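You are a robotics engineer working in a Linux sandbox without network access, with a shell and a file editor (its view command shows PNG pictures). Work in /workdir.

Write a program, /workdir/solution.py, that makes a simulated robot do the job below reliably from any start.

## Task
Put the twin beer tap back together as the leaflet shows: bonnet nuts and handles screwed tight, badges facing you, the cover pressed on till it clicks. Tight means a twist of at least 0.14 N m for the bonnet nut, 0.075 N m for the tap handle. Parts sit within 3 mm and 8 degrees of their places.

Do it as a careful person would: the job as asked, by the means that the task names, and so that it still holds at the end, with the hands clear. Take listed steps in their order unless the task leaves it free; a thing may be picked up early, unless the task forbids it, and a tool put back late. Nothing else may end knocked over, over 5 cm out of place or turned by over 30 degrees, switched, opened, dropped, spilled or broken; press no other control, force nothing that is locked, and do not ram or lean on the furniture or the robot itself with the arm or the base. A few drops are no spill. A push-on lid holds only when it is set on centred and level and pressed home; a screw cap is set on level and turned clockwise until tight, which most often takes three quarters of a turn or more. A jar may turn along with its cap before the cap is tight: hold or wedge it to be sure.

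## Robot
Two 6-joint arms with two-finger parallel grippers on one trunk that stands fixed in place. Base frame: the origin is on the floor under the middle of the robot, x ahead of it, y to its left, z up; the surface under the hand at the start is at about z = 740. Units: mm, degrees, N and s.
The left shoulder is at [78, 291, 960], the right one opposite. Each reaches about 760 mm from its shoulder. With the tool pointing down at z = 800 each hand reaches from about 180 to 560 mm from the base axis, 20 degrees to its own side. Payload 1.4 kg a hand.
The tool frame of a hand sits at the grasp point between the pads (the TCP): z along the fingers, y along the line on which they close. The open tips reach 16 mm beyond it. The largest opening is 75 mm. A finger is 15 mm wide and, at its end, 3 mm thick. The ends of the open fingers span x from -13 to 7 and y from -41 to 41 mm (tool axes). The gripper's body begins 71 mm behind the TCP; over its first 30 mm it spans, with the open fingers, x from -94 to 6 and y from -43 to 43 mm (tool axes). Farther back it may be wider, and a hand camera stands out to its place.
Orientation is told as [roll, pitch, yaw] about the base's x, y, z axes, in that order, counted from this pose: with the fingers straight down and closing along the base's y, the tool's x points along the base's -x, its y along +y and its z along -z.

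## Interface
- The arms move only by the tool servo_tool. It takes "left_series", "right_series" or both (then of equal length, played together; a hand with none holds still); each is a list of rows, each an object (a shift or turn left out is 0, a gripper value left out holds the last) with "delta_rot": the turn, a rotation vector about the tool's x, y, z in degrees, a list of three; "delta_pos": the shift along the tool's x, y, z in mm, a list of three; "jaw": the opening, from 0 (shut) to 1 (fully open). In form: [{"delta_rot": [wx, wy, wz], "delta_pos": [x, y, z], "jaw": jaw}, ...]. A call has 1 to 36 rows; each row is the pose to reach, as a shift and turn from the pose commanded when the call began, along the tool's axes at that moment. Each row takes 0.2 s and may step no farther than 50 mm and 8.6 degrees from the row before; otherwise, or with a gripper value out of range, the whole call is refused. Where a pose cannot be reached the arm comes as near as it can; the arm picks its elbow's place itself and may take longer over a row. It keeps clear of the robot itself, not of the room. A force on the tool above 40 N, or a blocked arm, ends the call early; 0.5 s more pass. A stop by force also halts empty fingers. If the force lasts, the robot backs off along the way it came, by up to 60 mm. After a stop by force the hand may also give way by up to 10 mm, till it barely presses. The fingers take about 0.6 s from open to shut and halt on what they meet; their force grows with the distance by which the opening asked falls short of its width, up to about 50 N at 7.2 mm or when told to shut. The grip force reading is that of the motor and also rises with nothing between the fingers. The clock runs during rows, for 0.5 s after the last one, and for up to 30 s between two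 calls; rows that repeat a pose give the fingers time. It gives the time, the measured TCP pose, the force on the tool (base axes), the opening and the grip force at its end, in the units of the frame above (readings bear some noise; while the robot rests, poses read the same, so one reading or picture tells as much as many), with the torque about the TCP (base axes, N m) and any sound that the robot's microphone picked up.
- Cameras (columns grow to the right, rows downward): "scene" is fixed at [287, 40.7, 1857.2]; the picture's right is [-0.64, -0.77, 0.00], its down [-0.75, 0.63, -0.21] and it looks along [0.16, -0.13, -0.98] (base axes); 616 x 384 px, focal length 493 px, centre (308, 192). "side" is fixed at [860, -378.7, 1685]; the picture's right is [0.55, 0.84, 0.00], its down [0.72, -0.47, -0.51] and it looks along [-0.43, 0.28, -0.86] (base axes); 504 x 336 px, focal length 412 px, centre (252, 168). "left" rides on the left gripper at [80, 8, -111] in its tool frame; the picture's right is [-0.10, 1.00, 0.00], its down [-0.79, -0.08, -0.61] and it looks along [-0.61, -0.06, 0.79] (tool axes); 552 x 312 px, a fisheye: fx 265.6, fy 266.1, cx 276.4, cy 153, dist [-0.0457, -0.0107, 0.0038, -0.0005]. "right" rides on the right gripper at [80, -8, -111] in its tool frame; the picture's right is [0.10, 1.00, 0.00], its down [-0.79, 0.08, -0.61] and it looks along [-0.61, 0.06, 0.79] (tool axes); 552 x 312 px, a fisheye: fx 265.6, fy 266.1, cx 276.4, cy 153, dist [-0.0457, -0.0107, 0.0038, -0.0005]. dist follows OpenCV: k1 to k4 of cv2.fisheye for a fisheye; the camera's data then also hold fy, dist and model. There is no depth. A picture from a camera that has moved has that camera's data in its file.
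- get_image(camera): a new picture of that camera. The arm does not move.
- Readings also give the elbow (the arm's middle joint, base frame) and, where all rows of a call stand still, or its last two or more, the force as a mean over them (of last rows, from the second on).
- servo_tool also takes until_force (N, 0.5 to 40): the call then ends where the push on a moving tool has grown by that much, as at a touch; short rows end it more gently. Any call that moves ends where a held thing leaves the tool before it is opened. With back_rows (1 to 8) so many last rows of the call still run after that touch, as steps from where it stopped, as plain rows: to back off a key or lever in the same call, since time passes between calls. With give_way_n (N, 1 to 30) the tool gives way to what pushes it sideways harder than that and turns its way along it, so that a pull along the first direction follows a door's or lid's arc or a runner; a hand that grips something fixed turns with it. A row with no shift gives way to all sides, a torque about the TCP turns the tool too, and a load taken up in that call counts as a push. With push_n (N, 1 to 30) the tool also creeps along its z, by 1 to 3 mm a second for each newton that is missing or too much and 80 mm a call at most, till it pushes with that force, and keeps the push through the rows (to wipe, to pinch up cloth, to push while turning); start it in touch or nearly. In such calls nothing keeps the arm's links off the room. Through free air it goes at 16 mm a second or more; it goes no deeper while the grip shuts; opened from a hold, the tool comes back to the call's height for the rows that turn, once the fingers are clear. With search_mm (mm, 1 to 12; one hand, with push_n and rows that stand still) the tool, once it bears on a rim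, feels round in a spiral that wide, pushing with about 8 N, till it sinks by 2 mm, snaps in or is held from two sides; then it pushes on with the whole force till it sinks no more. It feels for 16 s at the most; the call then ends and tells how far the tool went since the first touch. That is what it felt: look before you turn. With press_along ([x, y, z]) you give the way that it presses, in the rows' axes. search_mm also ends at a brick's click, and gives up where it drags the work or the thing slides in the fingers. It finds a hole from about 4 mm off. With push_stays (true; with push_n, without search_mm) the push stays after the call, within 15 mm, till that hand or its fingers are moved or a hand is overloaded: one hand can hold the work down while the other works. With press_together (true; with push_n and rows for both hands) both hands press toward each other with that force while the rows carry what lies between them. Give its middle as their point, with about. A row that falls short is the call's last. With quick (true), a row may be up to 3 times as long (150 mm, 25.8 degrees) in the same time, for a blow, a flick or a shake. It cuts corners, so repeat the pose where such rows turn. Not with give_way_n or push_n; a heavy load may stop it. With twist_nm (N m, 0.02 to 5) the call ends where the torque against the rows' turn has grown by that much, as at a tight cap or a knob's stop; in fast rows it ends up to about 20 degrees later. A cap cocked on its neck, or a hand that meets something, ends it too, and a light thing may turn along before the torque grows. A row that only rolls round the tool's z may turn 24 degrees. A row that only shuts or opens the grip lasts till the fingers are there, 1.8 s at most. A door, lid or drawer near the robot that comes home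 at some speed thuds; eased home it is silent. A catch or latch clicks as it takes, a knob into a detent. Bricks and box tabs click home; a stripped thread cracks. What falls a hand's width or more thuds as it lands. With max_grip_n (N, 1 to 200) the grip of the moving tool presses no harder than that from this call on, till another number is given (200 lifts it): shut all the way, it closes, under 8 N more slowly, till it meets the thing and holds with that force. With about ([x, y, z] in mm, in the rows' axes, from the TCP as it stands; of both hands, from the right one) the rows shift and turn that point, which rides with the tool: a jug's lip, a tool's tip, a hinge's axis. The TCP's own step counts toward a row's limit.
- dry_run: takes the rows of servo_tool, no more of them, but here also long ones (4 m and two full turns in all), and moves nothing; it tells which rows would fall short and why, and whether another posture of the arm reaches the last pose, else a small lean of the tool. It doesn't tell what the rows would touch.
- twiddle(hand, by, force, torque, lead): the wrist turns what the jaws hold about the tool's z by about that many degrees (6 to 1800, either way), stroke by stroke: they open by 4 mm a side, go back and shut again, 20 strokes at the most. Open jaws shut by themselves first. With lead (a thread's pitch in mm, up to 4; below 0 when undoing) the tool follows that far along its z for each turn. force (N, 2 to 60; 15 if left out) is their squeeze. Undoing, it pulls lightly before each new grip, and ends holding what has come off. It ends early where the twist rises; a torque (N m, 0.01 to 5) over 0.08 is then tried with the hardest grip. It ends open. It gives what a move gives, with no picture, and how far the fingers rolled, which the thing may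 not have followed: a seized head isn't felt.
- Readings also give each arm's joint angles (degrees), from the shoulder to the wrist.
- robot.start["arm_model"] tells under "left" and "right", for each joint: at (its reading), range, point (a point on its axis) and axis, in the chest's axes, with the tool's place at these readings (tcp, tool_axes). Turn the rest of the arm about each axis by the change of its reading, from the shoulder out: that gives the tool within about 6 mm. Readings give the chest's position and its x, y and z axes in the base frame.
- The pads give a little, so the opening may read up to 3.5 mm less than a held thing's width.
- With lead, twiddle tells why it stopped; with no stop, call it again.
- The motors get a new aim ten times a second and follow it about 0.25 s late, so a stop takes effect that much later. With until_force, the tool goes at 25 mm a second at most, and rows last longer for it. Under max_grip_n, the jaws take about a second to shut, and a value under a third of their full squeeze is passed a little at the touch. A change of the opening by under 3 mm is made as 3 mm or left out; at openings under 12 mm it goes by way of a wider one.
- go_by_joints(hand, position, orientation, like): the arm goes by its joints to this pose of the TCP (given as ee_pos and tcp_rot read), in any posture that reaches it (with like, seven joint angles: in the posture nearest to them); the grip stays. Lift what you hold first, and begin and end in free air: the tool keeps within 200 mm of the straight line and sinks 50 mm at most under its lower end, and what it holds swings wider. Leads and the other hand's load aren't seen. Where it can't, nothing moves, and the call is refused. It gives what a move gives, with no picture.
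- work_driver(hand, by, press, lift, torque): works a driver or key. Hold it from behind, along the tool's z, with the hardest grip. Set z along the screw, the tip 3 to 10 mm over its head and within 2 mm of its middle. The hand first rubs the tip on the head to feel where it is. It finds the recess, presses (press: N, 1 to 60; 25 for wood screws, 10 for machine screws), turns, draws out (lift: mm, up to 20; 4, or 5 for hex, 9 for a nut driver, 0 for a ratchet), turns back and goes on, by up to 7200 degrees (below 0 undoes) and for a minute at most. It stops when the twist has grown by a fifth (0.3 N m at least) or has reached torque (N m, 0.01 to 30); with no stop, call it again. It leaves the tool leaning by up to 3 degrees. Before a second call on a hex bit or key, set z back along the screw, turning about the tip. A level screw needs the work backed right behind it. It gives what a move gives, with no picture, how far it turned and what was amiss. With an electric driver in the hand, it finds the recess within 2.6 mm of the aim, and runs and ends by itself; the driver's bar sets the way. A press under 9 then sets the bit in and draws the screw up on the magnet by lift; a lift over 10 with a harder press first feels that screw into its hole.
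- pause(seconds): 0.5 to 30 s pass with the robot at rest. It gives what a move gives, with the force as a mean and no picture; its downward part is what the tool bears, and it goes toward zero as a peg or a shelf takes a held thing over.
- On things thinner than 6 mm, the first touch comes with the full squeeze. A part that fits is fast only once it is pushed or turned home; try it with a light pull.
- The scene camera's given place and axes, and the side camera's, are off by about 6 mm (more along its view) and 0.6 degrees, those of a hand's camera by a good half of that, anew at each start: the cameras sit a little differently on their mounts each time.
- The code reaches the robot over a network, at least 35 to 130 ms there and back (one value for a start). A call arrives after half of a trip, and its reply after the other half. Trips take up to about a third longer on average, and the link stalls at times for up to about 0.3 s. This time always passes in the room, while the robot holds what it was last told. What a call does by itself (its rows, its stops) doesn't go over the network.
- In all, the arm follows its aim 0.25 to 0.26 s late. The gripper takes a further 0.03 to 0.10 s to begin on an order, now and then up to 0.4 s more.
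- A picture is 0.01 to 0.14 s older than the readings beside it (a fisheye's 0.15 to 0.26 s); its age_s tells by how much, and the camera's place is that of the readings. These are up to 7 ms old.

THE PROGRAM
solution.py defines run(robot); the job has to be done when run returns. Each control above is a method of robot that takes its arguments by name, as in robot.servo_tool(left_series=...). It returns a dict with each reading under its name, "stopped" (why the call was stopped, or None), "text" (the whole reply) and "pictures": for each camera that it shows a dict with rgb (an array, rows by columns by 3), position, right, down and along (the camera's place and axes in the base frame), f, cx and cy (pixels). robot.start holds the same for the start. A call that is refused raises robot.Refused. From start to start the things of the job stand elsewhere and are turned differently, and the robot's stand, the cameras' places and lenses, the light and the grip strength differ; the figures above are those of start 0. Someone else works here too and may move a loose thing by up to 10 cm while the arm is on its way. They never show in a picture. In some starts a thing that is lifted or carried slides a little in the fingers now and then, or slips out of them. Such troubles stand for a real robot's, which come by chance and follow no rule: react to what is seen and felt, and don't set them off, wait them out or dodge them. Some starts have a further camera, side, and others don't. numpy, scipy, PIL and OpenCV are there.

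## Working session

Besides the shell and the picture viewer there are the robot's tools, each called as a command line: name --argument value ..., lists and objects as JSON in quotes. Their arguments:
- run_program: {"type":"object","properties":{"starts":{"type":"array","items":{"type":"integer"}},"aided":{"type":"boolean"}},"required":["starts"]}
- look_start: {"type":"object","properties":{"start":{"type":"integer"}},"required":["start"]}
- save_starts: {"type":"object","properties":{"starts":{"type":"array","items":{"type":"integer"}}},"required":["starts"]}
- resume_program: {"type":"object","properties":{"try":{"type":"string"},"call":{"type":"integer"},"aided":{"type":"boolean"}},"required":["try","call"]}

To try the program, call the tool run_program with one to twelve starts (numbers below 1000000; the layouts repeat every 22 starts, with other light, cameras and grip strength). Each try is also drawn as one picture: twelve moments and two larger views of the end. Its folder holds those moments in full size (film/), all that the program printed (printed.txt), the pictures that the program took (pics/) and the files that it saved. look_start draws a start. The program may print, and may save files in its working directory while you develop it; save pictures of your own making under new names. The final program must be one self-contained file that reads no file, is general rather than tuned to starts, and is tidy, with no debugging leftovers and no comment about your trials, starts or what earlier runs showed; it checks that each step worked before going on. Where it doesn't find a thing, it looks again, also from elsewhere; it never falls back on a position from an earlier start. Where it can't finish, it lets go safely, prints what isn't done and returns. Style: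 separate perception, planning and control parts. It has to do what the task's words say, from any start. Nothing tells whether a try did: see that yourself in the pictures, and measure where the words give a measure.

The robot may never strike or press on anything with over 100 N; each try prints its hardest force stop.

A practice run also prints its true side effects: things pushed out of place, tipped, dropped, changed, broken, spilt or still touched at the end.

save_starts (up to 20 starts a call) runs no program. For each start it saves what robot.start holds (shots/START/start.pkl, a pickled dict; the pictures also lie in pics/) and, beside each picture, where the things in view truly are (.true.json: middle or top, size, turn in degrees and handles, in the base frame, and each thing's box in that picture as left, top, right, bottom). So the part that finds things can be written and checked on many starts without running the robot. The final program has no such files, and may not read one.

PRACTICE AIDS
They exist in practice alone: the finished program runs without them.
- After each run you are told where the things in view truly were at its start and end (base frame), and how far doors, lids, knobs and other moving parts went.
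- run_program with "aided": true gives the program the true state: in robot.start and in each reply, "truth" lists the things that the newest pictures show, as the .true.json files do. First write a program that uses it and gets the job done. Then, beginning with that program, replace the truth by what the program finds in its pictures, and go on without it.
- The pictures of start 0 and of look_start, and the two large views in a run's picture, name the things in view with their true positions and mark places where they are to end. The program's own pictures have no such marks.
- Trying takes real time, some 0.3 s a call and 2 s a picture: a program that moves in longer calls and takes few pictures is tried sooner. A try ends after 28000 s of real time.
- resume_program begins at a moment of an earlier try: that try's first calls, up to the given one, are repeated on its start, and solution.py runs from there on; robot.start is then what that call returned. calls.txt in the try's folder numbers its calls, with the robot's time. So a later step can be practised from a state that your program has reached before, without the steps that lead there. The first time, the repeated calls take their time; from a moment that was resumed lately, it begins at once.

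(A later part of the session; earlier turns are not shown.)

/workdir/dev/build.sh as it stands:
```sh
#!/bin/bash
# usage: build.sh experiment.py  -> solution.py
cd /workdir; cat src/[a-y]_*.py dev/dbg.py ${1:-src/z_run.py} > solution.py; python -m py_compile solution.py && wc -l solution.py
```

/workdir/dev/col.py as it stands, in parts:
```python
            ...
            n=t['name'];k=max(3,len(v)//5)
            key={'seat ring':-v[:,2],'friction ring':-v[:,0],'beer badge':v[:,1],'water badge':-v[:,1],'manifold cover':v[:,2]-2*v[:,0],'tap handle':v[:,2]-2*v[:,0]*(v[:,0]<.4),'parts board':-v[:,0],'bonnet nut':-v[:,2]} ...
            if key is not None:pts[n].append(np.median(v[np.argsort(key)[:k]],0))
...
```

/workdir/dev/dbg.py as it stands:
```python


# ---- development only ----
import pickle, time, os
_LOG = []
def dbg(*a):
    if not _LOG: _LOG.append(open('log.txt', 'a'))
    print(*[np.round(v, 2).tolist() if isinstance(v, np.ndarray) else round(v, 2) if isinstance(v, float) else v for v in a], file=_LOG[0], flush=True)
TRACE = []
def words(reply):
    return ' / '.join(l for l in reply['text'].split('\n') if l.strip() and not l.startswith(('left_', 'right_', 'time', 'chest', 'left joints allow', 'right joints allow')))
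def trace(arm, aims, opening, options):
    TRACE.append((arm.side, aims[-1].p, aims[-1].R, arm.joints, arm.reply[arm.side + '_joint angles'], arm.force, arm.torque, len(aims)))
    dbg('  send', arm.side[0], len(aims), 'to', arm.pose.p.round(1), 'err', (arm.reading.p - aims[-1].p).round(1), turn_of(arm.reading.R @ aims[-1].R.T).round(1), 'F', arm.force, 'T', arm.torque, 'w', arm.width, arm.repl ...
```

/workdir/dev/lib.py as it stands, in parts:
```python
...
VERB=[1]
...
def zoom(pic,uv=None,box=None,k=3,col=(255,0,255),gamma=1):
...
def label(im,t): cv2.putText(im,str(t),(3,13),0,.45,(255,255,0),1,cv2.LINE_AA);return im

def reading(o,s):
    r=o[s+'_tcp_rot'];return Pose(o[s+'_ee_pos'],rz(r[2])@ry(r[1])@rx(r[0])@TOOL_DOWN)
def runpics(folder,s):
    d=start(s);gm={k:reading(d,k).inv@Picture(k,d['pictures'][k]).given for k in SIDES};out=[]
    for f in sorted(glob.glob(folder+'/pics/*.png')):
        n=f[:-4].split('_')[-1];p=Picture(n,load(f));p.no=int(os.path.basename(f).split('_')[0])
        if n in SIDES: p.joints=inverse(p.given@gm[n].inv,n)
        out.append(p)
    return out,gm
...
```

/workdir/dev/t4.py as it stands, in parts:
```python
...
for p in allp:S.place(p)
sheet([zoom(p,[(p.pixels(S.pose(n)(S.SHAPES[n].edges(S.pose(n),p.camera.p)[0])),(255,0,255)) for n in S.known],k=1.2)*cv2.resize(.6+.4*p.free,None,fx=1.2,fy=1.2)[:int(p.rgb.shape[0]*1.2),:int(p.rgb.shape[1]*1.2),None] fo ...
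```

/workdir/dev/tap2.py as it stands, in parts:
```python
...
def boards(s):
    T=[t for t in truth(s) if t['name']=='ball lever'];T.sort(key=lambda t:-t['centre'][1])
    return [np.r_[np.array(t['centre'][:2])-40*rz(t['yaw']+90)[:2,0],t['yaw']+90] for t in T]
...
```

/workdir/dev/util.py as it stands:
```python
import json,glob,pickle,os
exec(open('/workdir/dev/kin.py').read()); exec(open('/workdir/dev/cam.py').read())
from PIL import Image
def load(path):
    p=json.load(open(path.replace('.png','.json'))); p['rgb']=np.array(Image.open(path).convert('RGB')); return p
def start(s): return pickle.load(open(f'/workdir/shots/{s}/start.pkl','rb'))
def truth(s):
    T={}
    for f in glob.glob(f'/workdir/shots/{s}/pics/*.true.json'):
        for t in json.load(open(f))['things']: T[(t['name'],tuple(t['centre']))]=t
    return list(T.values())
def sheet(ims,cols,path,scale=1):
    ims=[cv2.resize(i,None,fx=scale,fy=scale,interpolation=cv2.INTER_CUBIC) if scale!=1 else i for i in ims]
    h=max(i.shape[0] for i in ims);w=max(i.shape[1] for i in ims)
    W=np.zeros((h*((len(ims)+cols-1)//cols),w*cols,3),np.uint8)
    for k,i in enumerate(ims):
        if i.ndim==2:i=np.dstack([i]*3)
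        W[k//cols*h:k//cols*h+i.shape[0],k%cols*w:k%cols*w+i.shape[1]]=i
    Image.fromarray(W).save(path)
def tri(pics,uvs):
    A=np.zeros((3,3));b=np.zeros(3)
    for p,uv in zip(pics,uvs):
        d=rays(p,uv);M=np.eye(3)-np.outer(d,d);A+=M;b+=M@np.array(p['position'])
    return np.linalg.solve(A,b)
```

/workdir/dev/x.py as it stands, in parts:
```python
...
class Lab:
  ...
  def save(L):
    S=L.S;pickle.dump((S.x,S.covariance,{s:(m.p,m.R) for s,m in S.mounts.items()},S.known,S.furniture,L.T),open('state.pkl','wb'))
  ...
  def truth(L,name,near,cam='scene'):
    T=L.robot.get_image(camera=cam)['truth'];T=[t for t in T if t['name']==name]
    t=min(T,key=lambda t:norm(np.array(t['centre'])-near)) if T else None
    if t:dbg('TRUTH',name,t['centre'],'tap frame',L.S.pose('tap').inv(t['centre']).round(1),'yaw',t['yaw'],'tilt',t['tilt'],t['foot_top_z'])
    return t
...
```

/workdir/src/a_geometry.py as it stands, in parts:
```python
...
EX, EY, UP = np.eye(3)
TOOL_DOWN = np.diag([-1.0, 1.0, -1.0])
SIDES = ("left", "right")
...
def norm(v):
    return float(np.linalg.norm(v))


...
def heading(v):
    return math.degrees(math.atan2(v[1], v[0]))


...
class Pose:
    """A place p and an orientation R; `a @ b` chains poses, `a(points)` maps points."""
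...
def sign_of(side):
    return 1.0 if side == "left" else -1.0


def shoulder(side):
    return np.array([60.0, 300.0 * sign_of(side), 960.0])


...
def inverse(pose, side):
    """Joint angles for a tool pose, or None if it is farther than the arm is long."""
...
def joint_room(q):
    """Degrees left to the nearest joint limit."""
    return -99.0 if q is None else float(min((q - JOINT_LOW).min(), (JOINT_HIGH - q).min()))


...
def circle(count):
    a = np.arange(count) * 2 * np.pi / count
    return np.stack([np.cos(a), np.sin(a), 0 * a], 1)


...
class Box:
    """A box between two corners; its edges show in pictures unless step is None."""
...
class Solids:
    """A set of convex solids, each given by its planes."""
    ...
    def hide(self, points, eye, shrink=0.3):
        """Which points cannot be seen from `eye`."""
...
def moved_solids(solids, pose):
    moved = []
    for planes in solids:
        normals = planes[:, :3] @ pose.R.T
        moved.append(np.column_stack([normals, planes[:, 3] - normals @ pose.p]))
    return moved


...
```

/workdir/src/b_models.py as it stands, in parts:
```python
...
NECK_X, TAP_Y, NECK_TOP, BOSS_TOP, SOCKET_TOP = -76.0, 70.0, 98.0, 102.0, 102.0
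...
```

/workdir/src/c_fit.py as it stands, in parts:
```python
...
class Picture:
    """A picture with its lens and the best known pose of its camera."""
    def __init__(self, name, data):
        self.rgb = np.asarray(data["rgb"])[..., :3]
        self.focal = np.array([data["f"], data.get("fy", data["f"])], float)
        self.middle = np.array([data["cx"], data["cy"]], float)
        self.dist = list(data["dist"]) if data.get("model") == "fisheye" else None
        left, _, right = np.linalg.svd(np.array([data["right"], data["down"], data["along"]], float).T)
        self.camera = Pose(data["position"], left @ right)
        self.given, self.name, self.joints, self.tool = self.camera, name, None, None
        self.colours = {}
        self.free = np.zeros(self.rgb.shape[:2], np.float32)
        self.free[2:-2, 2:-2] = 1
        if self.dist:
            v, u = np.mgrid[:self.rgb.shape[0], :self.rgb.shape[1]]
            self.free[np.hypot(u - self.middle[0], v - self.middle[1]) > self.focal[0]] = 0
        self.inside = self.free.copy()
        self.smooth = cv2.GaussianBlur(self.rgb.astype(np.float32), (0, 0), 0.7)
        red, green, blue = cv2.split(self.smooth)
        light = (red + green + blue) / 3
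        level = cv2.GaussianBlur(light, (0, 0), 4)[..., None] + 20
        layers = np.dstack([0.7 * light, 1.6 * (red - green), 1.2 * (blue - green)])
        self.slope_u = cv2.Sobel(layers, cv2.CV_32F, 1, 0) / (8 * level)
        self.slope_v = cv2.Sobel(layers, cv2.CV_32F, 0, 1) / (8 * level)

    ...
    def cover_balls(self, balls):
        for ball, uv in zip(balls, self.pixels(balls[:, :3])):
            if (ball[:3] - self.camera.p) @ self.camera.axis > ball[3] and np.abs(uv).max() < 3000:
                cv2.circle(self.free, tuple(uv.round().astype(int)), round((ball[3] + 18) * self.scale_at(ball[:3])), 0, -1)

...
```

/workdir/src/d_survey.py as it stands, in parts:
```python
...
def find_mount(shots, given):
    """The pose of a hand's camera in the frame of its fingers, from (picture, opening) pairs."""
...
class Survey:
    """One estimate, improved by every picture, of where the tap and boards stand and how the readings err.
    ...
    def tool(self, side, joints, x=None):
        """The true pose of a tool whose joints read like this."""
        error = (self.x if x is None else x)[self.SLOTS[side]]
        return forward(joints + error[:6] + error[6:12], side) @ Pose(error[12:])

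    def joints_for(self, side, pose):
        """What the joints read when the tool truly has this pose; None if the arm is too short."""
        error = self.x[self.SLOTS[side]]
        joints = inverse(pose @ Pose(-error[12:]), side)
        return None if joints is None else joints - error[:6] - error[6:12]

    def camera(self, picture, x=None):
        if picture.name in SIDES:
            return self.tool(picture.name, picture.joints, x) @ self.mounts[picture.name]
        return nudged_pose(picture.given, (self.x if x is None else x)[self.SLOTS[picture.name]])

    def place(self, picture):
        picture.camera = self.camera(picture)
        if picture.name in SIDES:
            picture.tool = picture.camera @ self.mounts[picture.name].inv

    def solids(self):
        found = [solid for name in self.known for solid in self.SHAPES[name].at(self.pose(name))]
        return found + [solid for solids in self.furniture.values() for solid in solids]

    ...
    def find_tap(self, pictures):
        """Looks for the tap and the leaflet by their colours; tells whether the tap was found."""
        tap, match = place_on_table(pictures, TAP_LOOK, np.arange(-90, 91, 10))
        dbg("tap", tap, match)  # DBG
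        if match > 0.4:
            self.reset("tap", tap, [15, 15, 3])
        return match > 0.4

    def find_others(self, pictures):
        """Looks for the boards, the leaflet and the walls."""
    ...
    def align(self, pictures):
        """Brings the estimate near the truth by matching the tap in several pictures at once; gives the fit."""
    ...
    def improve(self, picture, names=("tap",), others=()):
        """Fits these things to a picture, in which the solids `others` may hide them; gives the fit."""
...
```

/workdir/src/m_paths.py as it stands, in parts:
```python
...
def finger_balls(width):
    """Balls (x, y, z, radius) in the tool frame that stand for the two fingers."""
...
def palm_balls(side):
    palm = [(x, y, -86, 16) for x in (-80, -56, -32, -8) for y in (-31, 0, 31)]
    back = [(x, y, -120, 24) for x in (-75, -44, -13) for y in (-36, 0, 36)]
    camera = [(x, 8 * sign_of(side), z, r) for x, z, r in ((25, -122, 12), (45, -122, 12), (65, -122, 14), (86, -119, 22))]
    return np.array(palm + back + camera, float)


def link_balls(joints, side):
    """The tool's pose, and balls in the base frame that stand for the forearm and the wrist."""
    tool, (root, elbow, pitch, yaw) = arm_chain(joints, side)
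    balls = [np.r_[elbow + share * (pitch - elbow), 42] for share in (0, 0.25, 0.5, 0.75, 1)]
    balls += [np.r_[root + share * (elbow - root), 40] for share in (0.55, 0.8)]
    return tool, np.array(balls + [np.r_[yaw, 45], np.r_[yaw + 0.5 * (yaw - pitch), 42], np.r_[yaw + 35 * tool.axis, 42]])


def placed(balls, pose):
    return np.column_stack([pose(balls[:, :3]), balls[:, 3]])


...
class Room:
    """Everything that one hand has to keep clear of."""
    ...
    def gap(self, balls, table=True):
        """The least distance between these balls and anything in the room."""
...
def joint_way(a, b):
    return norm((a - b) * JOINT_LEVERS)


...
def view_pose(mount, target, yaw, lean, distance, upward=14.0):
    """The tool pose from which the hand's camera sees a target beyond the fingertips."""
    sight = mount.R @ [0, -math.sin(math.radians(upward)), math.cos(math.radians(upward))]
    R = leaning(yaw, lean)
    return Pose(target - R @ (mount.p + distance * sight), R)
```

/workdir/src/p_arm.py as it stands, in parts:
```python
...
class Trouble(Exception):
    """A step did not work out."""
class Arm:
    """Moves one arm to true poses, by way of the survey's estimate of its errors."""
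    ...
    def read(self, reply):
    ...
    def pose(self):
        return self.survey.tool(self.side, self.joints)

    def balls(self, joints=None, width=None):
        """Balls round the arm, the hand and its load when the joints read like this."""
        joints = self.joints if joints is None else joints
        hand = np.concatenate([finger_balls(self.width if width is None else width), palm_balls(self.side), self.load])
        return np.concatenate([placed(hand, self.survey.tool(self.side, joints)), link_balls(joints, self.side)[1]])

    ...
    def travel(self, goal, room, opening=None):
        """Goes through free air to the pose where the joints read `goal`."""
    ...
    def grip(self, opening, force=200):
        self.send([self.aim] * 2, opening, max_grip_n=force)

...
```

View /workdir/v/a.png

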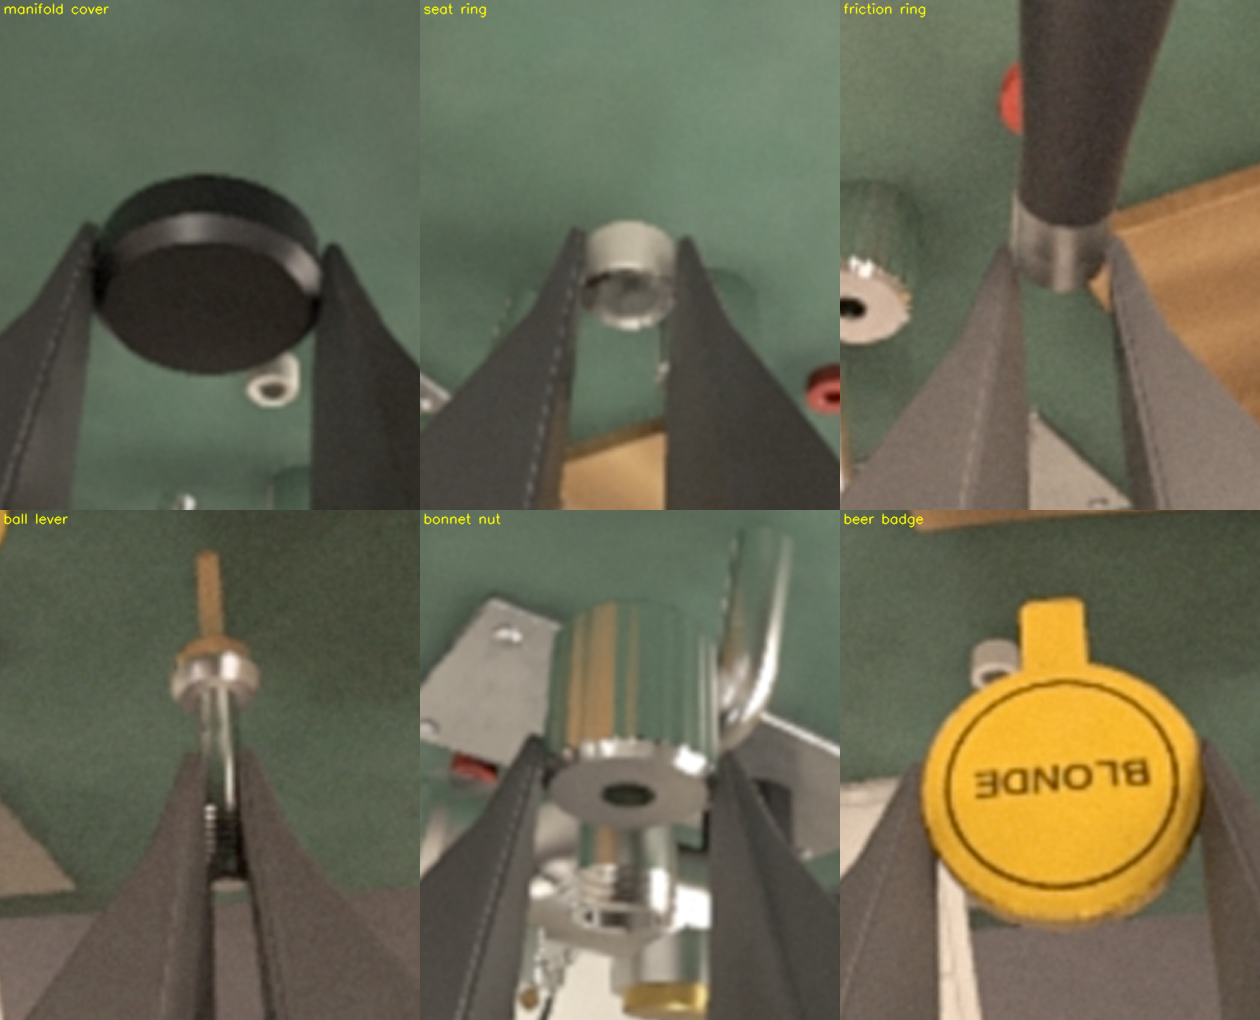

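```bash
cd /workdir/dev; cat t3.py; cat > t6.py <<'E'
from lib import *
VERB[0]=0
import matplotlib
E
cat > t6.py <<'E'
from lib import *
VERB[0]=0
im=np.full((800,1500,3),255,np.uint8);taps={}
C={'seat ring':(150,150,150),'friction ring':(255,0,0),'bonnet nut':(0,160,0),'tap handle':(0,0,0),'manifold cover':(0,0,255),'ball lever':(255,0,255),'beer badge':(220,200,0),'water badge':(0,200,220)}
px=lambda p:(int(750-p[1]),int(850-p[0]))
for s in range(20):
    d=start(s);S=Survey();sc=Picture('scene',d['pictures']['scene'])
    for k in SIDES:
        q=inverse(reading(d,k),k);t,b=link_balls(q,k);sc.cover_balls(np.r_[b,placed(np.r_[palm_balls(k),finger_balls(75)],t)])
    S.find_tap([sc]);S.align([sc]);S.improve(sc);tap=S.pose('tap');taps[s]=S.x[42:45].copy()
    dd=lambda p:[int(norm((p-shoulder(k))[:2])) for k in SIDES]
    print(s,S.x[42:45].round(),'boss',dd(tap.p),'necks',dd(tap((-76,70,0))),dd(tap((-76,-70,0))),'side' in d['pictures'],end=' | ')
    cv2.line(im,px(tap((0,-100,0))),px(tap((0,100,0))),(255,150,0),1)
    for t in truth(s):
        if t['name'] in C:
            cv2.circle(im,px(t['centre']),5,C[t['name']],-1);cv2.putText(im,str(s),px(np.array(t['centre'])-[0,6,0]),0,.33,(0,0,0))
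            if min(dd(np.array(t['centre'])))>590: print('FAR',t['name'][:6],min(dd(np.array(t['centre']))),end=' ')
            tl=t.get('tilt',0)
            if t['name']!='tap handle' and tl>3 or t['name']=='tap handle' and abs(tl-90)>6: print(t['name'][:6],tl,t['foot_top_z'],end=' ')
    print()
pickle.dump(taps,open('taps.pkl','wb'))
for k in SIDES:
    for r in (300,500,600,670):cv2.circle(im,px(shoulder(k)),r,(200,200,255),1)
Image.fromarray(im).save('../v/a.png')
E
python t6.py
```

```text
from lib import *
import lib
log=[]
lib.dbg=lambda *a:log.append(a)
for s in range(20):
    d=start(s);log.clear()
    pics=[Picture(c,d['pictures'][c]) for c in('scene','side','left','right')]
    S=Survey();S.find_things(pics[:1]);S.improve(pics[0],near=True);log.clear();S.improve(pics[1]);S.find_walls(pics)
    print(s,log[0][2:],log[1:],S.x[30:42])
0 [590. -65.  -0.] boss [643, 579] necks [541, 547] [628, 482] True | FAR seat r 616 seat r 90 [738.0, 760.0] tap ha 97 [736.0, 775.0] 
1 [535.  -7.  -0.] boss [565, 557] necks [463, 539] [548, 456] True | fricti 48 [738.0, 763.0] 
2 [530. -15.   0.] boss [566, 549] necks [464, 529] [551, 449] True | bonnet 21 [739.0, 786.0] 
3 [533.  -8.   0.] boss [564, 555] necks [462, 536] [548, 454] True | tap ha 98 [735.0, 778.0] 
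4 [488. 406.  45.] boss [440, 825] necks [340, 773] [423, 736] True | FAR ball l 636 
5 [ 542. -111.   -1.] boss [633, 517] necks [530, 482] [628, 422] True | FAR fricti 629 fricti 31 [738.0, 760.0] tap ha 97 [736.0, 775.0] 
6 [630. -57.   1.] boss [672, 619] necks [571, 583] [653, 523] True | bonnet 90 [736.0, 777.0] FAR tap ha 615 
7 [ 576. -155.   -0.] boss [687, 536] necks [584, 490] [684, 446] True | FAR fricti 718 FAR tap ha 609 FAR bonnet 663 
8 [ 537. -108.   -1.] boss [627, 514] necks [524, 481] [621, 418] True | 
9 [574. -13.  -0.] boss [601, 588] necks [501, 566] [580, 488] True | FAR fricti 597 FAR bonnet 593 
10 [596.  49.  -1.] boss [592, 639] necks [495, 623] [560, 537] True | seat r 90 [736.0, 761.0] FAR fricti 621 
11 [520. -59.   0.] boss [583, 519] necks [480, 494] [576, 420] True | bonnet 12 [739.0, 782.0] 
12 [ 587. -161.    0.] boss [700, 544] necks [597, 496] [697, 456] True | FAR seat r 674 seat r 90 [738.0, 760.0] FAR bonnet 592 
13 [ 579. -157.   -0.] boss [691, 538] necks [588, 491] [688, 448] True | bonnet 90 [736.0, 777.0] tap ha 77 [735.0, 780.0] FAR bonnet 595 
14 [ 531. -166.   -0.] boss [663, 489] necks [559, 445] [665, 400] True | seat r 40 [737.0, 763.0] bonnet 90 [733.0, 781.0] 
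15 [583.  36.  -0.] boss [585, 621] necks [487, 604] [557, 520] True | seat r 180 [740.0, 752.0] 
16 [524. -63.  -0.] boss [589, 521] necks [486, 495] [581, 422] True | FAR seat r 649 FAR tap ha 593 
17 [577.  -4.   0.] boss [600, 596] necks [499, 573] [579, 496] True | bonnet 90 [735.0, 779.0] 
18 [ 522. -157.    0.] boss [650, 483] necks [547, 440] [653, 392] True | fricti 90 [735.0, 765.0] 
19 [ 590. -107.   -1.] boss [668, 564] necks [565, 526] [656, 469] True | seat r 90 [738.0, 760.0] FAR fricti 592 FAR bonnet 607 
```

View /workdir/v/a.png

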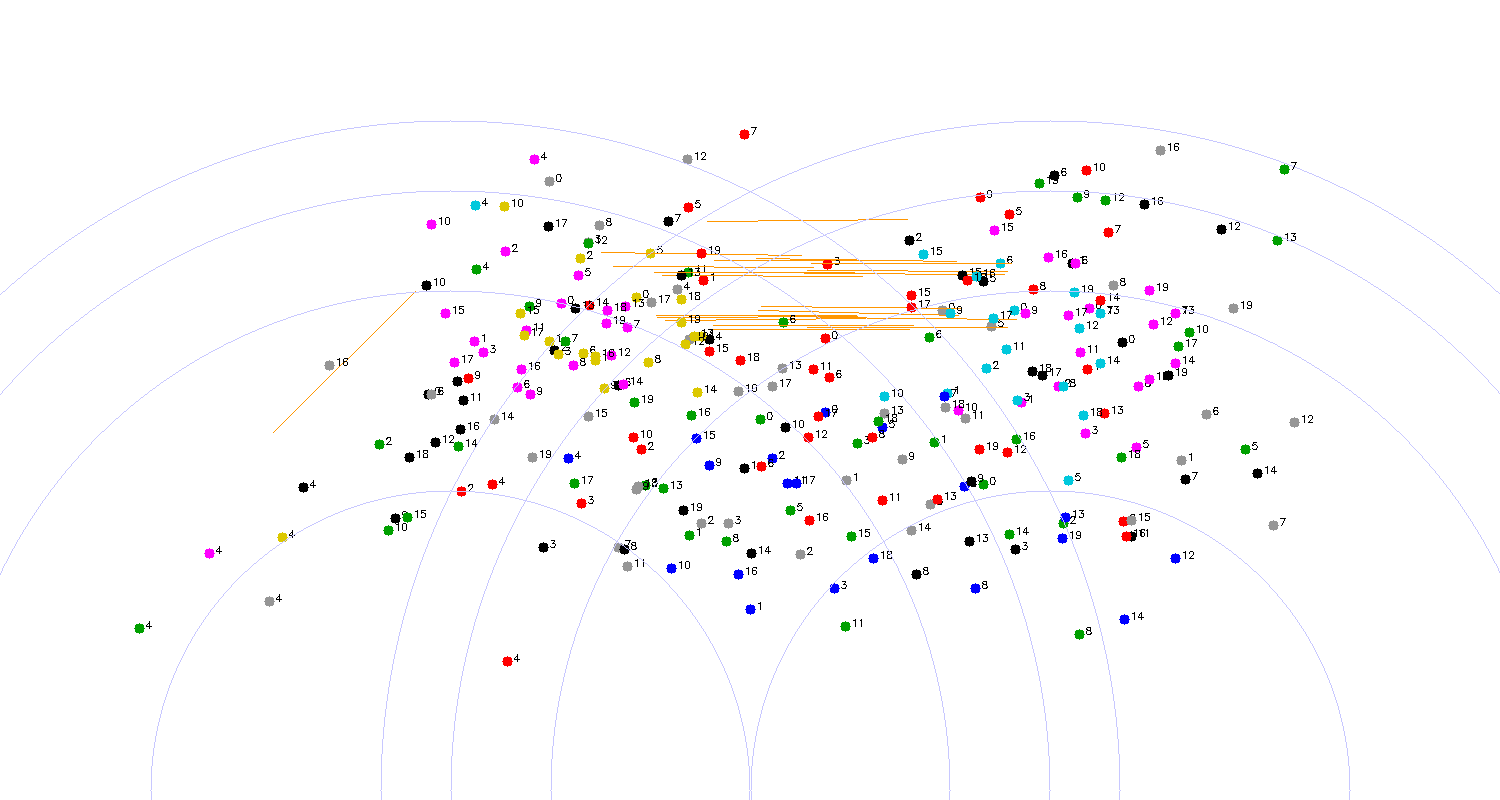

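```bash
cd /workdir/dev; python - <<'E'
from lib import *
class P:pass
ims=[]
for r,ks in (('010_start3',(1,2,4,7,8)),('009_start3',(1,2,4,5,10))):
    D=pickle.load(open('../runs/%s/d.pkl'%r,'rb'))
    for k in ks:
        p=P();p.rgb=D[k][2];u,v=D[k][3];ims.append(label(zoom(p,None,(u-50,v-75,u+50,v+75),3,gamma=.75),D[k][0]))
sheet(ims,5,'../v/a.png')
E
```

```text
(no output)
```

View /workdir/v/a.png

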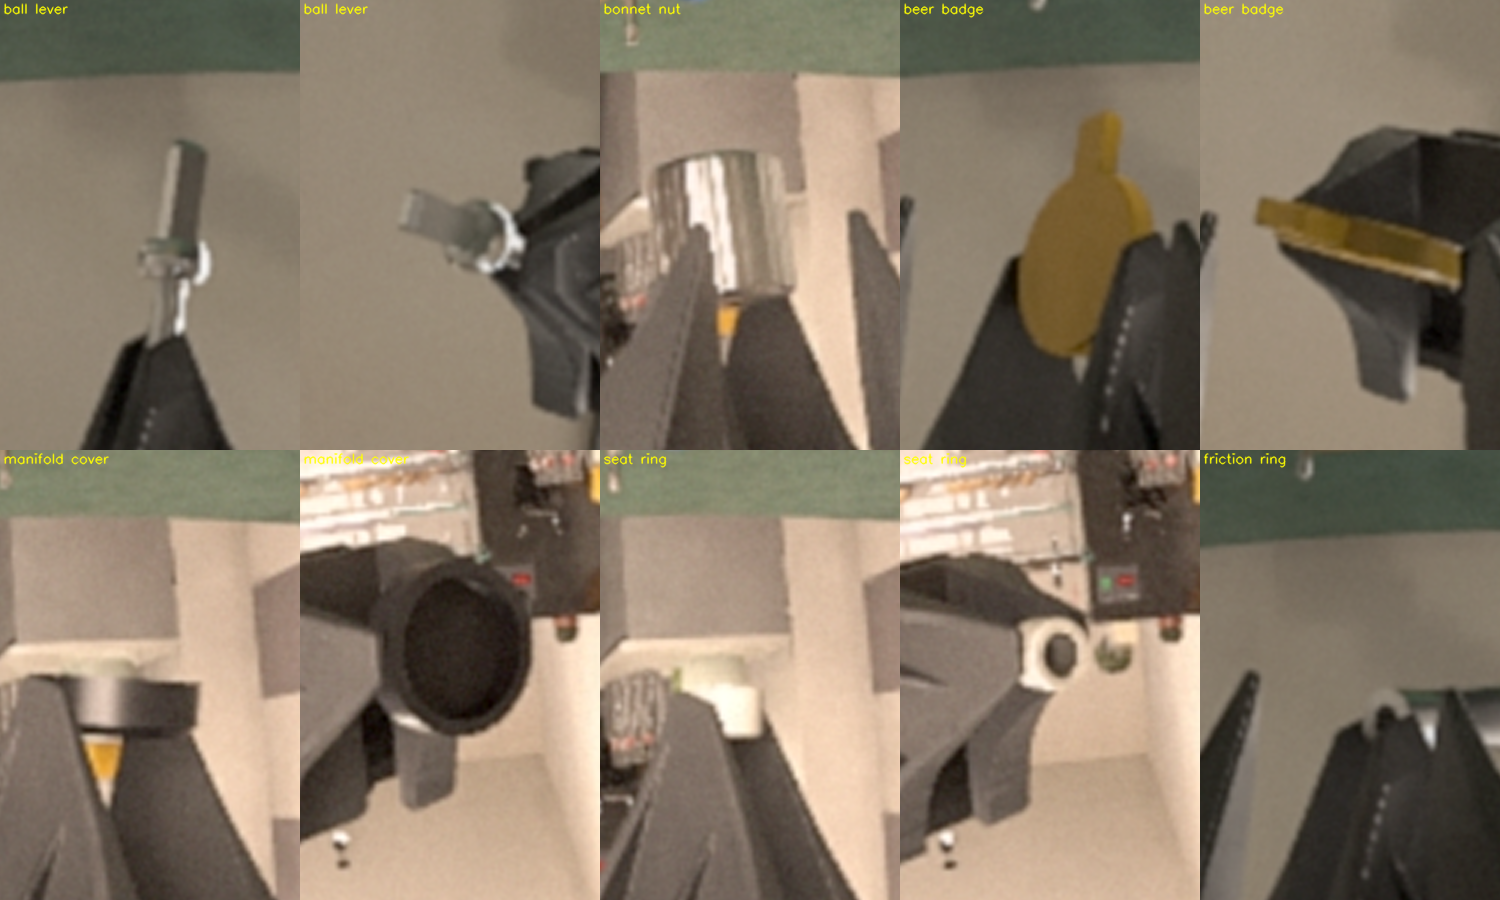

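```bash
cd /workdir; cat > src/q_cell.py <<'E'


# ----------------------------------------------------------------------------
# Control: both arms in their surroundings, and looking round
# ----------------------------------------------------------------------------

class Cell:
    """The two arms and what is known of the things round them."""

    def __init__(self, robot):
        self.robot, self.survey = robot, Survey()
        self.arms = {side: Arm(robot, side, self.survey) for side in SIDES}
        self.fixed_cameras = [name for name in robot.start.get("pictures", ["scene"]) if name not in SIDES]
        self.usable, self.pictures = [], []

    def clutter(self):
        """The solids of things that the survey does not hold."""
        rack = Box((25, -110, 0), (55, 110, 86), None).solids
        return [solid for name in self.survey.known[1:] for solid in moved_solids(rack, self.survey.pose(name))]

    def other(self, arm):
        return self.arms["left" if arm.side == "right" else "right"]

    def room(self, arm):
        return Room(self.survey.solids() + self.clutter(), self.other(arm).balls())

    def park(self, arm):
        goal = inverse(Pose((240, 290 * sign_of(arm.side), 1010), TOOL_DOWN), arm.side)
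        if joint_way(arm.joints, goal) > 40:
            arm.travel(goal, self.room(arm))

    def picture(self, camera):
        """A new picture in which the robot's own parts are marked as hiding what lies behind them."""
        if camera in SIDES:
            picture = self.arms[camera].picture()
        else:
            picture = Picture(camera, self.robot.get_image(camera=camera)["pictures"][camera])
            self.survey.place(picture)
        for side in SIDES:
            if side != camera:
                picture.cover_balls(self.arms[side].balls())
        return picture

    def view(self, arm, target, turn, lean, distance, upward=14.0):
        """Brings a hand's camera to bear on a point and takes a picture; None if the hand cannot go there."""
        yaw = heading(target - shoulder(arm.side)) + turn
        joints = self.survey.joints_for(arm.side, view_pose(self.survey.mounts[arm.side], target, yaw, lean, distance, upward))
        room = self.room(arm)
        if joint_room(joints) < 3 or room.gap(arm.balls(joints)) < 20:
            return None
        arm.travel(joints, room)
        return self.picture(arm.side)

    def find_tap(self):
        survey = self.survey
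        for arm in self.arms.values():
            self.park(arm)
        self.pictures = [self.picture(camera) for camera in self.fixed_cameras + list(SIDES)]
        fixed = self.pictures[:-2]
        if not (survey.find_tap(fixed[:1]) or survey.find_tap(self.pictures)):
            raise Trouble("the tap is not in sight")
        for picture in fixed:
            survey.align([picture])
            survey.improve(picture)
        survey.find_others(self.pictures)

    def calibrate(self, arm):
        """Learns how this arm's readings err, by looking at its fingers and at the tap from several places."""
        survey, tap = self.survey, self.survey.pose("tap")
        shots = []
        for opening in (24, 75):
            arm.grip(opening)
            shots.append((arm.picture(), arm.width))
        survey.mounts[arm.side], fit = find_mount(shots, survey.mounts[arm.side])
        dbg("mount", arm.side, survey.mounts[arm.side].p, fit)  # DBG
        body, board = tap((-40, 0, 60)), tap((-90, 270 * sign_of(arm.side), 0))
        pictures = []
        for target, turn, lean, distance in ((board, 0, 10, 330), (body, 0, 20, 330), (body, 30, 30, 300), (body, -30, 35, 280),
                                             (body, 0, 45, 260), (body, 0, 10, 260), (board, 0, 35, 250)):
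            pictures += filter(None, [self.view(arm, target, turn, lean, distance)])
        if len(pictures) >= 3 and survey.align(pictures[:4]) > 0.5:
            self.usable.append(arm)
            for picture in pictures:
                survey.improve(picture)
            self.pictures += pictures
        self.park(arm)

    def look_round(self):
        """Finds the tap, calibrates the arms that can reach it, and then finds the boards exactly."""
        survey = self.survey
        self.find_tap()
        for arm in self.arms.values():
            if norm((survey.pose("tap")((NECK_X, 0, 0)) - shoulder(arm.side))[:2]) < 720:
                self.calibrate(arm)
        if not self.usable:
            raise Trouble("neither hand's camera could be matched with the tap")
        blind = [side for side in SIDES if self.arms[side] not in self.usable]
        self.pictures = [picture for picture in self.pictures if picture.name not in blind]
        for picture in self.pictures:
            survey.place(picture)
        survey.find_others(self.pictures[::2])
        for picture in self.pictures:
            survey.improve(picture, survey.known)
        for picture in self.pictures:
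            survey.place(picture)
E
python - <<'E'
s=open('/workdir/src/c_fit.py').read()
s=s.replace('''        self.rgb = np.asarray(data["rgb"])[..., :3]
''','''        self.rgb = np.asarray(data["rgb"])[..., :3]
        self.data = {k: v for k, v in data.items() if k != "rgb"}  # DBG
''')
open('/workdir/src/c_fit.py','w').write(s)
E
cat >> dev/dbg.py <<'E'
def pack(p):
    return dict(name=p.name, png=cv2.imencode('.png', p.rgb)[1], data=p.data, camera=(p.camera.p, p.camera.R), joints=p.joints, free=np.packbits(p.free > .5), tool=p.tool and (p.tool.p, p.tool.R), width=getattr(p, 'width', None))
def unpack(d):
    p = Picture(d['name'], dict(d['data'], rgb=cv2.imdecode(d['png'], 1))); p.camera = Pose(*d['camera']); p.joints = d['joints']
    p.free = np.unpackbits(d['free'])[:p.free.size].reshape(p.free.shape).astype(np.float32); p.tool = d['tool'] and Pose(*d['tool']); p.width = d['width']; return p
def pack_survey(S):
    return dict(x=S.x.copy(), covariance=S.covariance.copy(), mounts={s: (m.p, m.R) for s, m in S.mounts.items()}, known=list(S.known), furniture=S.furniture, joints=dict(S.joints))
def unpack_survey(d, S=None):
    S = S or Survey(); n = len(d['x']); S.x[:n] = d['x']; S.covariance[:n, :n] = d['covariance']; S.mounts = {s: Pose(*m) for s, m in d['mounts'].items()}
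    S.known, S.furniture = list(d['known']), d['furniture']; S.joints.update(d['joints']); return S
E
cat > dev/x2.py <<'E'
def run(robot):
    t0=time.time();C=Cell(robot);S=C.survey;T=robot.start['truth']
    C.look_round();dbg('time',time.time()-t0,time.process_time(),[a.side for a in C.usable],S.x[42:])
    D=dict(survey=pack_survey(S),over=[pack(p) for p in C.pictures],parts=[])
    T=robot.get_image(camera='scene')['truth']+T;seen=[]
    T=[t for t in T if not any(u['name']==t['name'] and norm(np.array(u['centre'])-t['centre'])<8 for u in seen) and not seen.append(t)]
    D['truth']=T
    try:
      for a in C.usable:
        mine=[t for t in T if t['name'] not in('parts board','leaflet','beer badge','water badge') and min(C.usable,key=lambda b:norm(shoulder(b.side)-t['centre'])) is a]
        for t in sorted(mine,key=lambda t:heading(np.array(t['centre'])-shoulder(a.side))):
            c=np.array(t['centre']);pics=[];s0=pack_survey(S)
            for opts in ([(d,l,230) for l in(15,25,35,45,55) for d in(-20,-40,0,-60)],[(d,l,220) for l in(35,25,45,15,5,55) for d in(25,45,5,65)],[(d,l,190) for l in(25,15,35,45) for d in(0,20,-20)] if 'ring' in t['name'] else []):
                for d,l,dist in opts:
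                    v=view_pose(S.mounts[a.side],c,heading(c-shoulder(a.side))+d,l,dist,-15)
                    if Solids(S.solids()).hide([c+UP*4],(v@S.mounts[a.side]).p)[0]:continue
                    try:p=C.view(a,c,d,l,dist,-15)
                    except Trouble as e:dbg(e);continue
                    if p:
                        S.improve(p,S.known);pics.append(pack(p));break
            D['parts'].append((t,s0,pics))
        C.park(a)
    finally:
        pickle.dump(D,open('d.pkl','wb'));dbg('time',time.time()-t0,time.process_time())
E
dev/build.sh dev/x2.py
```

```text
1223 solution.py
```

run_program --starts '[15,13]' --aided true

```text
start 15: the program ran to its end; ended at 58 s after 44 calls; force stops 0; side effects: none; picture: runs/018_start15/film.png
truly, at the start (base frame, mm): seat ring middle [434.0, 162.0, 746.0], turned 79.0 degrees; ball lever middle [537.0, 305.0, 788.0], turned -90.0 degrees; friction ring middle [499.0, 41.0, 744.0], turned 21.0 degrees; beer badge middle [537.0, 230.0, 783.0], turned -90.0 degrees; seat ring middle [330.0, -381.0, 746.0], turned 20.0 degrees; ball lever middle [620.0, -244.0, 788.0], turned -72.0 degrees; friction ring middle [555.0, -161.0, 754.0], turned 125.0 degrees; water badge middle [596.0, -173.0, 783.0], turned -72.0 degrees; bonnet nut middle [333.0, 343.0, 757.0], turned -1.0 degrees; tap handle middle [542.0, 175.0, 750.0], turned 84.0 degrees; bonnet nut middle [314.0, -101.0, 757.0], turned -14.0 degrees; tap handle middle [575.0, -212.0, 761.0], turned 6.0 degrees; manifold cover middle [412.0, 54.0, 747.0], turned -57.0 degrees; parts board middle [497.0, 305.0, 759.0], turned -90.0 degrees; parts board middle [582.0, -257.0, 759.0], turned -72.0 degrees
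truly, at the end (base frame, mm): seat ring middle [434.0, 162.0, 746.0], turned 79.0 degrees; ball lever middle [537.0, 305.0, 788.0], turned -90.0 degrees; friction ring middle [499.0, 41.0, 744.0], turned 21.0 degrees; beer badge middle [537.0, 230.0, 783.0], turned -90.0 degrees; seat ring middle [330.0, -381.0, 746.0], turned 20.0 degrees; ball lever middle [620.0, -244.0, 788.0], turned -72.0 degrees; friction ring middle [555.0, -161.0, 754.0], turned 125.0 degrees; water badge middle [596.0, -173.0, 783.0], turned -72.0 degrees; bonnet nut middle [333.0, 343.0, 757.0], turned -1.0 degrees; tap handle middle [542.0, 175.0, 750.0], turned 84.0 degrees; bonnet nut middle [314.0, -101.0, 757.0], turned -14.0 degrees; tap handle middle [575.0, -212.0, 761.0], turned 6.0 degrees; manifold cover middle [412.0, 54.0, 747.0], turned -57.0 degrees; parts board middle [497.0, 305.0, 759.0], turned -90.0 degrees; parts board middle [582.0, -257.0, 759.0], turned -72.0 degrees

start 13: the program crashed; ended at 12 s after 12 calls; force stops 0; side effects: none; picture: runs/018_start13/film.png
truly, at the start (base frame, mm): seat ring middle [482.0, -32.0, 746.0], turned 126.0 degrees; ball lever middle [544.0, 125.0, 788.0], turned -113.0 degrees; friction ring middle [351.0, -187.0, 744.0], turned 137.0 degrees; beer badge middle [514.0, 56.0, 783.0], turned -113.0 degrees; seat ring middle [437.0, -134.0, 746.0], turned 143.0 degrees; ball lever middle [537.0, -425.0, 788.0], turned -90.0 degrees; friction ring middle [437.0, -354.0, 754.0], turned 66.0 degrees; water badge middle [537.0, -350.0, 783.0], turned -90.0 degrees; bonnet nut middle [362.0, 87.0, 756.0], turned 65.0 degrees; tap handle middle [575.0, 69.0, 758.0], turned -69.0 degrees; bonnet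 nut middle [610.0, -527.0, 757.0], turned 54.0 degrees; tap handle middle [309.0, -219.0, 751.0], turned 69.0 degrees; manifold cover middle [333.0, -315.0, 747.0], turned 33.0 degrees; parts board middle [507.0, 140.0, 759.0], turned -113.0 degrees; parts board middle [497.0, -425.0, 759.0], turned -90.0 degrees
truly, at the end (base frame, mm): seat ring middle [482.0, -32.0, 746.0], turned 126.0 degrees; ball lever middle [544.0, 125.0, 788.0], turned -113.0 degrees; friction ring middle [351.0, -187.0, 744.0], turned 137.0 degrees; beer badge middle [514.0, 56.0, 783.0], turned -113.0 degrees; seat ring middle [437.0, -134.0, 746.0], turned 143.0 degrees; ball lever middle [537.0, -425.0, 788.0], turned -90.0 degrees; friction ring middle [437.0, -354.0, 754.0], turned 66.0 degrees; water badge middle [537.0, -350.0, 783.0], turned -90.0 degrees; bonnet nut middle [362.0, 87.0, 756.0], turned 65.0 degrees; tap handle middle [575.0, 69.0, 758.0], turned -69.0 degrees; bonnet nut middle [610.0, -527.0, 757.0], turned 54.0 degrees; tap handle middle [309.0, -219.0, 751.0], turned 69.0 degrees; manifold cover middle [333.0, -315.0, 747.0], turned 33.0 degrees; parts board middle [507.0, 140.0, 759.0], turned -113.0 degrees; parts board middle [497.0, -425.0, 759.0], turned -90.0 degrees
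Traceback (most recent call last):
  File "solution.py", line 1202, in run
    C.look_round();dbg('time',time.time()-t0,time.process_time(),[a.side for a in C.usable],S.x[42:])
    ~~~~~~~~~~~~^^
  File "solution.py", line 1164, in look_round
    self.calibrate(arm)
    ~~~~~~~~~~~~~~^^^^^
  File "solution.py", line 1150, in calibrate
    pictures += filter(None, [self.view(arm, target, turn, lean, distance)])
                              ~~~~~~~~~^^^^^^^^^^^^^^^^^^^^^^^^^^^^^^^^^^^
  File "solution.py", line 1121, in view
    arm.travel(joints, room)
    ~~~~~~~~~~^^^^^^^^^^^^^^
  File "solution.py", line 1017, in travel
    raise Trouble("there is no free way for the %s hand" % self.side)
<run_path>.Trouble: there is no free way for the left hand
```

```bash
cd /workdir; for r in $(ls -d runs/* | tail -2); do echo $r; grep -v '^  send' $r/log.txt | cut -c1-200 | grep -v '^improve' ; grep -c . $r/calls.txt; ls -la --time-style=full-iso $r/d.pkl; done
```

```text
runs/018_start13
tap [573.96, -160.91, 0.54] 0.98
align ['scene'] [[226.0, 310.0]] 0.73
align ['side'] [[182.0, 239.0]] 0.76
right board [491.59, -424.02, -0.4] 0.68
left board [506.76, 136.34, -23.55] 0.66
leaflet [476.1, 346.72, 55.07] 0.42
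wall 1 [640.0]
wall -1 [660.0]
mount left [79.12, 7.15, -108.16] 0.78
12
runs/018_start15
tap [579.37, 37.77, -1.69] 0.93
align ['scene'] [[188.0, 259.0]] 0.72
align ['side'] [[107.0, 139.0]] 0.77
left board [498.4, 304.08, 0.53] 0.58
right board [582.88, -255.55, 16.7] 0.56
leaflet [724.17, 88.1, -4.38] 0.71
wall 1 [660.0]
wall -1 [650.0]
mount left [81.01, 8.57, -110.24] 0.79
align ['left', 'left', 'left', 'left'] [[209.0, 289.0], [316.0, 444.0], [318.0, 438.0], [344.0, 495.0]] 0.71
mount right [80.25, -8.17, -106.22] 0.8
align ['right', 'right', 'right', 'right'] [[134.0, 194.0], [266.0, 392.0], [326.0, 463.0], [292.0, 427.0]] 0.69
left board [489.34, 300.13, -0.17] 0.57
right board [569.77, -255.25, 16.95] 0.52
leaflet [724.61, 86.68, -6.72] 0.55
wall 1 [650.0]
wall -1 [650.0]
time 33.09 13.55 ['left', 'right'] [575.78, 36.22, -0.53, 492.39, 301.79, -0.61, 572.97, -260.22, 17.73]
there is no free way for the right hand
time 38.46 15.72
44
-rw-r--r-- 1 agent agent 4627942 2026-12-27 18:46:26.558966065 +0000 runs/018_start15/d.pklls: cannot access 'runs/018_start13/d.pkl': No such file or directory
```

```bash
cd /workdir/dev; python - <<'E'
from lib import *
for s in (0,3,4,13,15,19):
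    d=start(s);print(s,d['chest position'] if 'chest position' in d else [k for k in d if 'chest' in k],np.array(d['chest axes'])[0],[np.abs(np.array(d[k+'_joint angles'])[[0,1,3,4,5,6]]-inverse(reading(d,k),k)).max().round(2) for k in SIDES])
D=pickle.load(open('../runs/018_start15/d.pkl','rb'))
print([(t['name'],len(p)) for t,s,p in D['parts']]);print(D['survey']['x'][:15],D['survey']['x'][15:30],D['survey']['x'][30:42],np.sqrt(np.diag(D['survey']['covariance'])),sep='\n')
print(D['truth'][0])
E
grep -v '^  send' ../runs/018_start15/log.txt | grep improve | cut -c1-150 | head -40
```

```text
0 [-0.0, 0.1, 959.9] [ 1. -0.  0.] [np.float64(0.03), np.float64(0.08)]
3 [-0.1, 0.1, 959.9] [1. 0. 0.] [np.float64(0.07), np.float64(0.06)]
4 [0.1, -0.2, 959.8] [1. 0. 0.] [np.float64(0.05), np.float64(0.11)]
13 [-0.1, -0.1, 960.0] [ 1. -0.  0.] [np.float64(0.06), np.float64(0.04)]
15 [-0.0, -0.1, 960.1] [1. 0. 0.] [np.float64(0.08), np.float64(0.05)]
19 [0.1, 0.1, 959.9] [ 1. -0.  0.] [np.float64(0.06), np.float64(0.05)]
[('manifold cover', 0), ('friction ring', 0), ('seat ring', 0), ('tap handle', 0), ('ball lever', 1), ('bonnet nut', 0), ('seat ring', 0), ('ball lever', 0), ('tap handle', 0), ('friction ring', 0), ('bonnet nut', 0)]
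[ 0.07 -0.12  0.07  0.68 -0.79 -1.44 -0.15 -0.14 -0.06  0.08 -0.13 -0.06  2.74 -1.54  0.16]
[-1.37  1.11 -0.33  2.8  -0.46 -2.49  0.17 -0.12 -0.03  0.1  -0.26 -0.   -1.28  2.8  -0.68]
[-5.76  2.21  4.47 -0.07 -0.01 -0.28 -2.86 -2.22 -2.64  0.15  0.27 -0.38]
[0.16 0.24 0.28 0.17 0.12 0.13 0.1  0.11 0.1  0.16 0.14 0.13 0.65 0.48 0.74 0.15 0.26 0.3  0.18 0.12 0.14 0.1  0.12 0.11 0.17 0.13 0.14 0.76 0.52 0.8  3.98 3.7  2.66 0.18 0.22 0.18 4.95 4.57 4.51
 0.19 0.23 0.19 0.9  1.44 0.16 1.13 1.22 0.2  1.3  1.41 0.21]
{'name': 'seat ring', 'centre': [434.0, 162.0, 746.0], 'size': [18.0, 18.0, 12.0], 'yaw': 79.0, 'tilt': 180, 'foot_top_z': [740.0, 752.0]}
improve scene doubt 1.7 [[168.0, 259.0]] 0.65
improve side doubt 1.9 [[98.0, 138.0]] 0.71
improve left doubt 2.0 [[192.0, 288.0]] 0.67
improve left doubt 2.2 [[282.0, 446.0]] 0.63
improve left doubt 2.2 [[282.0, 437.0]] 0.65
improve left doubt 2.4 [[303.0, 495.0]] 0.61
improve left doubt 2.6 [[263.0, 449.0]] 0.59
improve left doubt 1.5 [[185.0, 314.0]] 0.59
improve right doubt 2.0 [[132.0, 199.0]] 0.66
improve right doubt 2.4 [[234.0, 393.0]] 0.60
improve right doubt 2.3 [[289.0, 460.0]] 0.63
improve right doubt 2.4 [[263.0, 425.0]] 0.62
improve right doubt 2.7 [[230.0, 411.0]] 0.56
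improve right doubt 1.6 [[113.0, 184.0]] 0.62
improve scene doubt 1.6 [[168.0, 259.0], [41.0, 65.0], [56.0, 78.0]] 0.66
improve side doubt 0.5 [[98.0, 139.0], [40.0, 56.0], [34.0, 55.0]] 0.69
improve left doubt 1.4 [[17.0, 26.0], [44.0, 77.0], [28.0, 51.0]] 0.58
improve right doubt 1.3 [[38.0, 59.0], [29.0, 51.0], [20.0, 40.0]] 0.58
improve left doubt 1.4 [[191.0, 288.0], [80.0, 133.0], [29.0, 45.0]] 0.64
improve left doubt 1.7 [[282.0, 446.0], [22.0, 47.0], [30.0, 37.0]] 0.63
improve left doubt 1.9 [[282.0, 438.0], [46.0, 82.0], [61.0, 97.0]] 0.63
improve left doubt 2.1 [[304.0, 496.0], [0.0, 0.0], [18.0, 38.0]] 0.60
improve left doubt 2.4 [[263.0, 452.0], [24.0, 40.0], [32.0, 53.0]] 0.59
improve left doubt 1.5 [[182.0, 313.0], [107.0, 145.0], [14.0, 23.0]] 0.63
improve right doubt 1.4 [[130.0, 200.0], [32.0, 52.0], [64.0, 114.0]] 0.62
improve right doubt 1.9 [[235.0, 393.0], [39.0, 58.0], [28.0, 74.0]] 0.58
improve right doubt 1.9 [[235.0, 393.0], [39.0, 58.0]] 0.61
improve right doubt 2.0 [[288.0, 459.0], [17.0, 36.0], [0.0, 0.0]] 0.61
improve right doubt 2.1 [[264.0, 425.0], [61.0, 109.0], [59.0, 105.0]] 0.60
improve right doubt 2.4 [[230.0, 410.0], [39.0, 70.0], [32.0, 61.0]] 0.56
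improve right doubt 1.5 [[110.0, 180.0], [26.0, 49.0], [80.0, 121.0]] 0.62
improve left doubt 1.5 [[182.0, 300.0], [101.0, 145.0], [10.0, 16.0]] 0.64
```

```bash
cd /workdir/dev; python - <<'E'
from lib import *
exec(open('dbg.py').read().replace('def dbg','def dbg_'))
D=pickle.load(open('../runs/018_start15/d.pkl','rb'));S=unpack_survey(D['survey'])
for t,_,_ in D['parts'][:3]:
    c=np.array(t['centre'])
    for d,l in ((-20,15),(25,35)):
        v=view_pose(S.mounts['left'],c,heading(c-shoulder('left'))+d,l,230,-15);q=S.joints_for('left',v)
        print(t['name'],v.p-c,q,Solids(S.solids()).hide([c+UP*4],(v@S.mounts['left']).p), S.mounts['left'].R)
E
```

```text
manifold cover [-53.65  90.84   2.16] [ 27.49  31.65 121.72  12.76  84.04 -25.24] [False] [[-0.09 -0.79 -0.61]
 [ 1.   -0.08 -0.06]
 [-0.   -0.61  0.79]]
manifold cover [-96.65  25.33 -33.94] [ 46.49  34.47 140.01 -24.37 110.85  32.69] [False] [[-0.09 -0.79 -0.61]
 [ 1.   -0.08 -0.06]
 [-0.   -0.61  0.79]]
friction ring [-60.47  86.45   2.16] [ 24.52  44.61  98.15  23.21  84.38 -23.82] [ True] [[-0.09 -0.79 -0.61]
 [ 1.   -0.08 -0.06]
 [-0.   -0.61  0.79]]
friction ring [-98.31  17.83 -33.94] [ 39.6   43.32 119.49 -13.46 109.61  30.4 ] [False] [[-0.09 -0.79 -0.61]
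 [ 1.   -0.08 -0.06]
 [-0.   -0.61  0.79]]
seat ring [-74.94  74.26   2.16] [ 12.04  27.38 129.84   9.    83.87 -25.97] [False] [[-0.09 -0.79 -0.61]
 [ 1.   -0.08 -0.06]
 [-0.   -0.61  0.79]]
seat ring [-99.92  -0.01 -33.94] [ 33.15  32.21 147.23 -28.9  111.51  33.95] [False] [[-0.09 -0.79 -0.61]
 [ 1.   -0.08 -0.06]
 [-0.   -0.61  0.79]]
```

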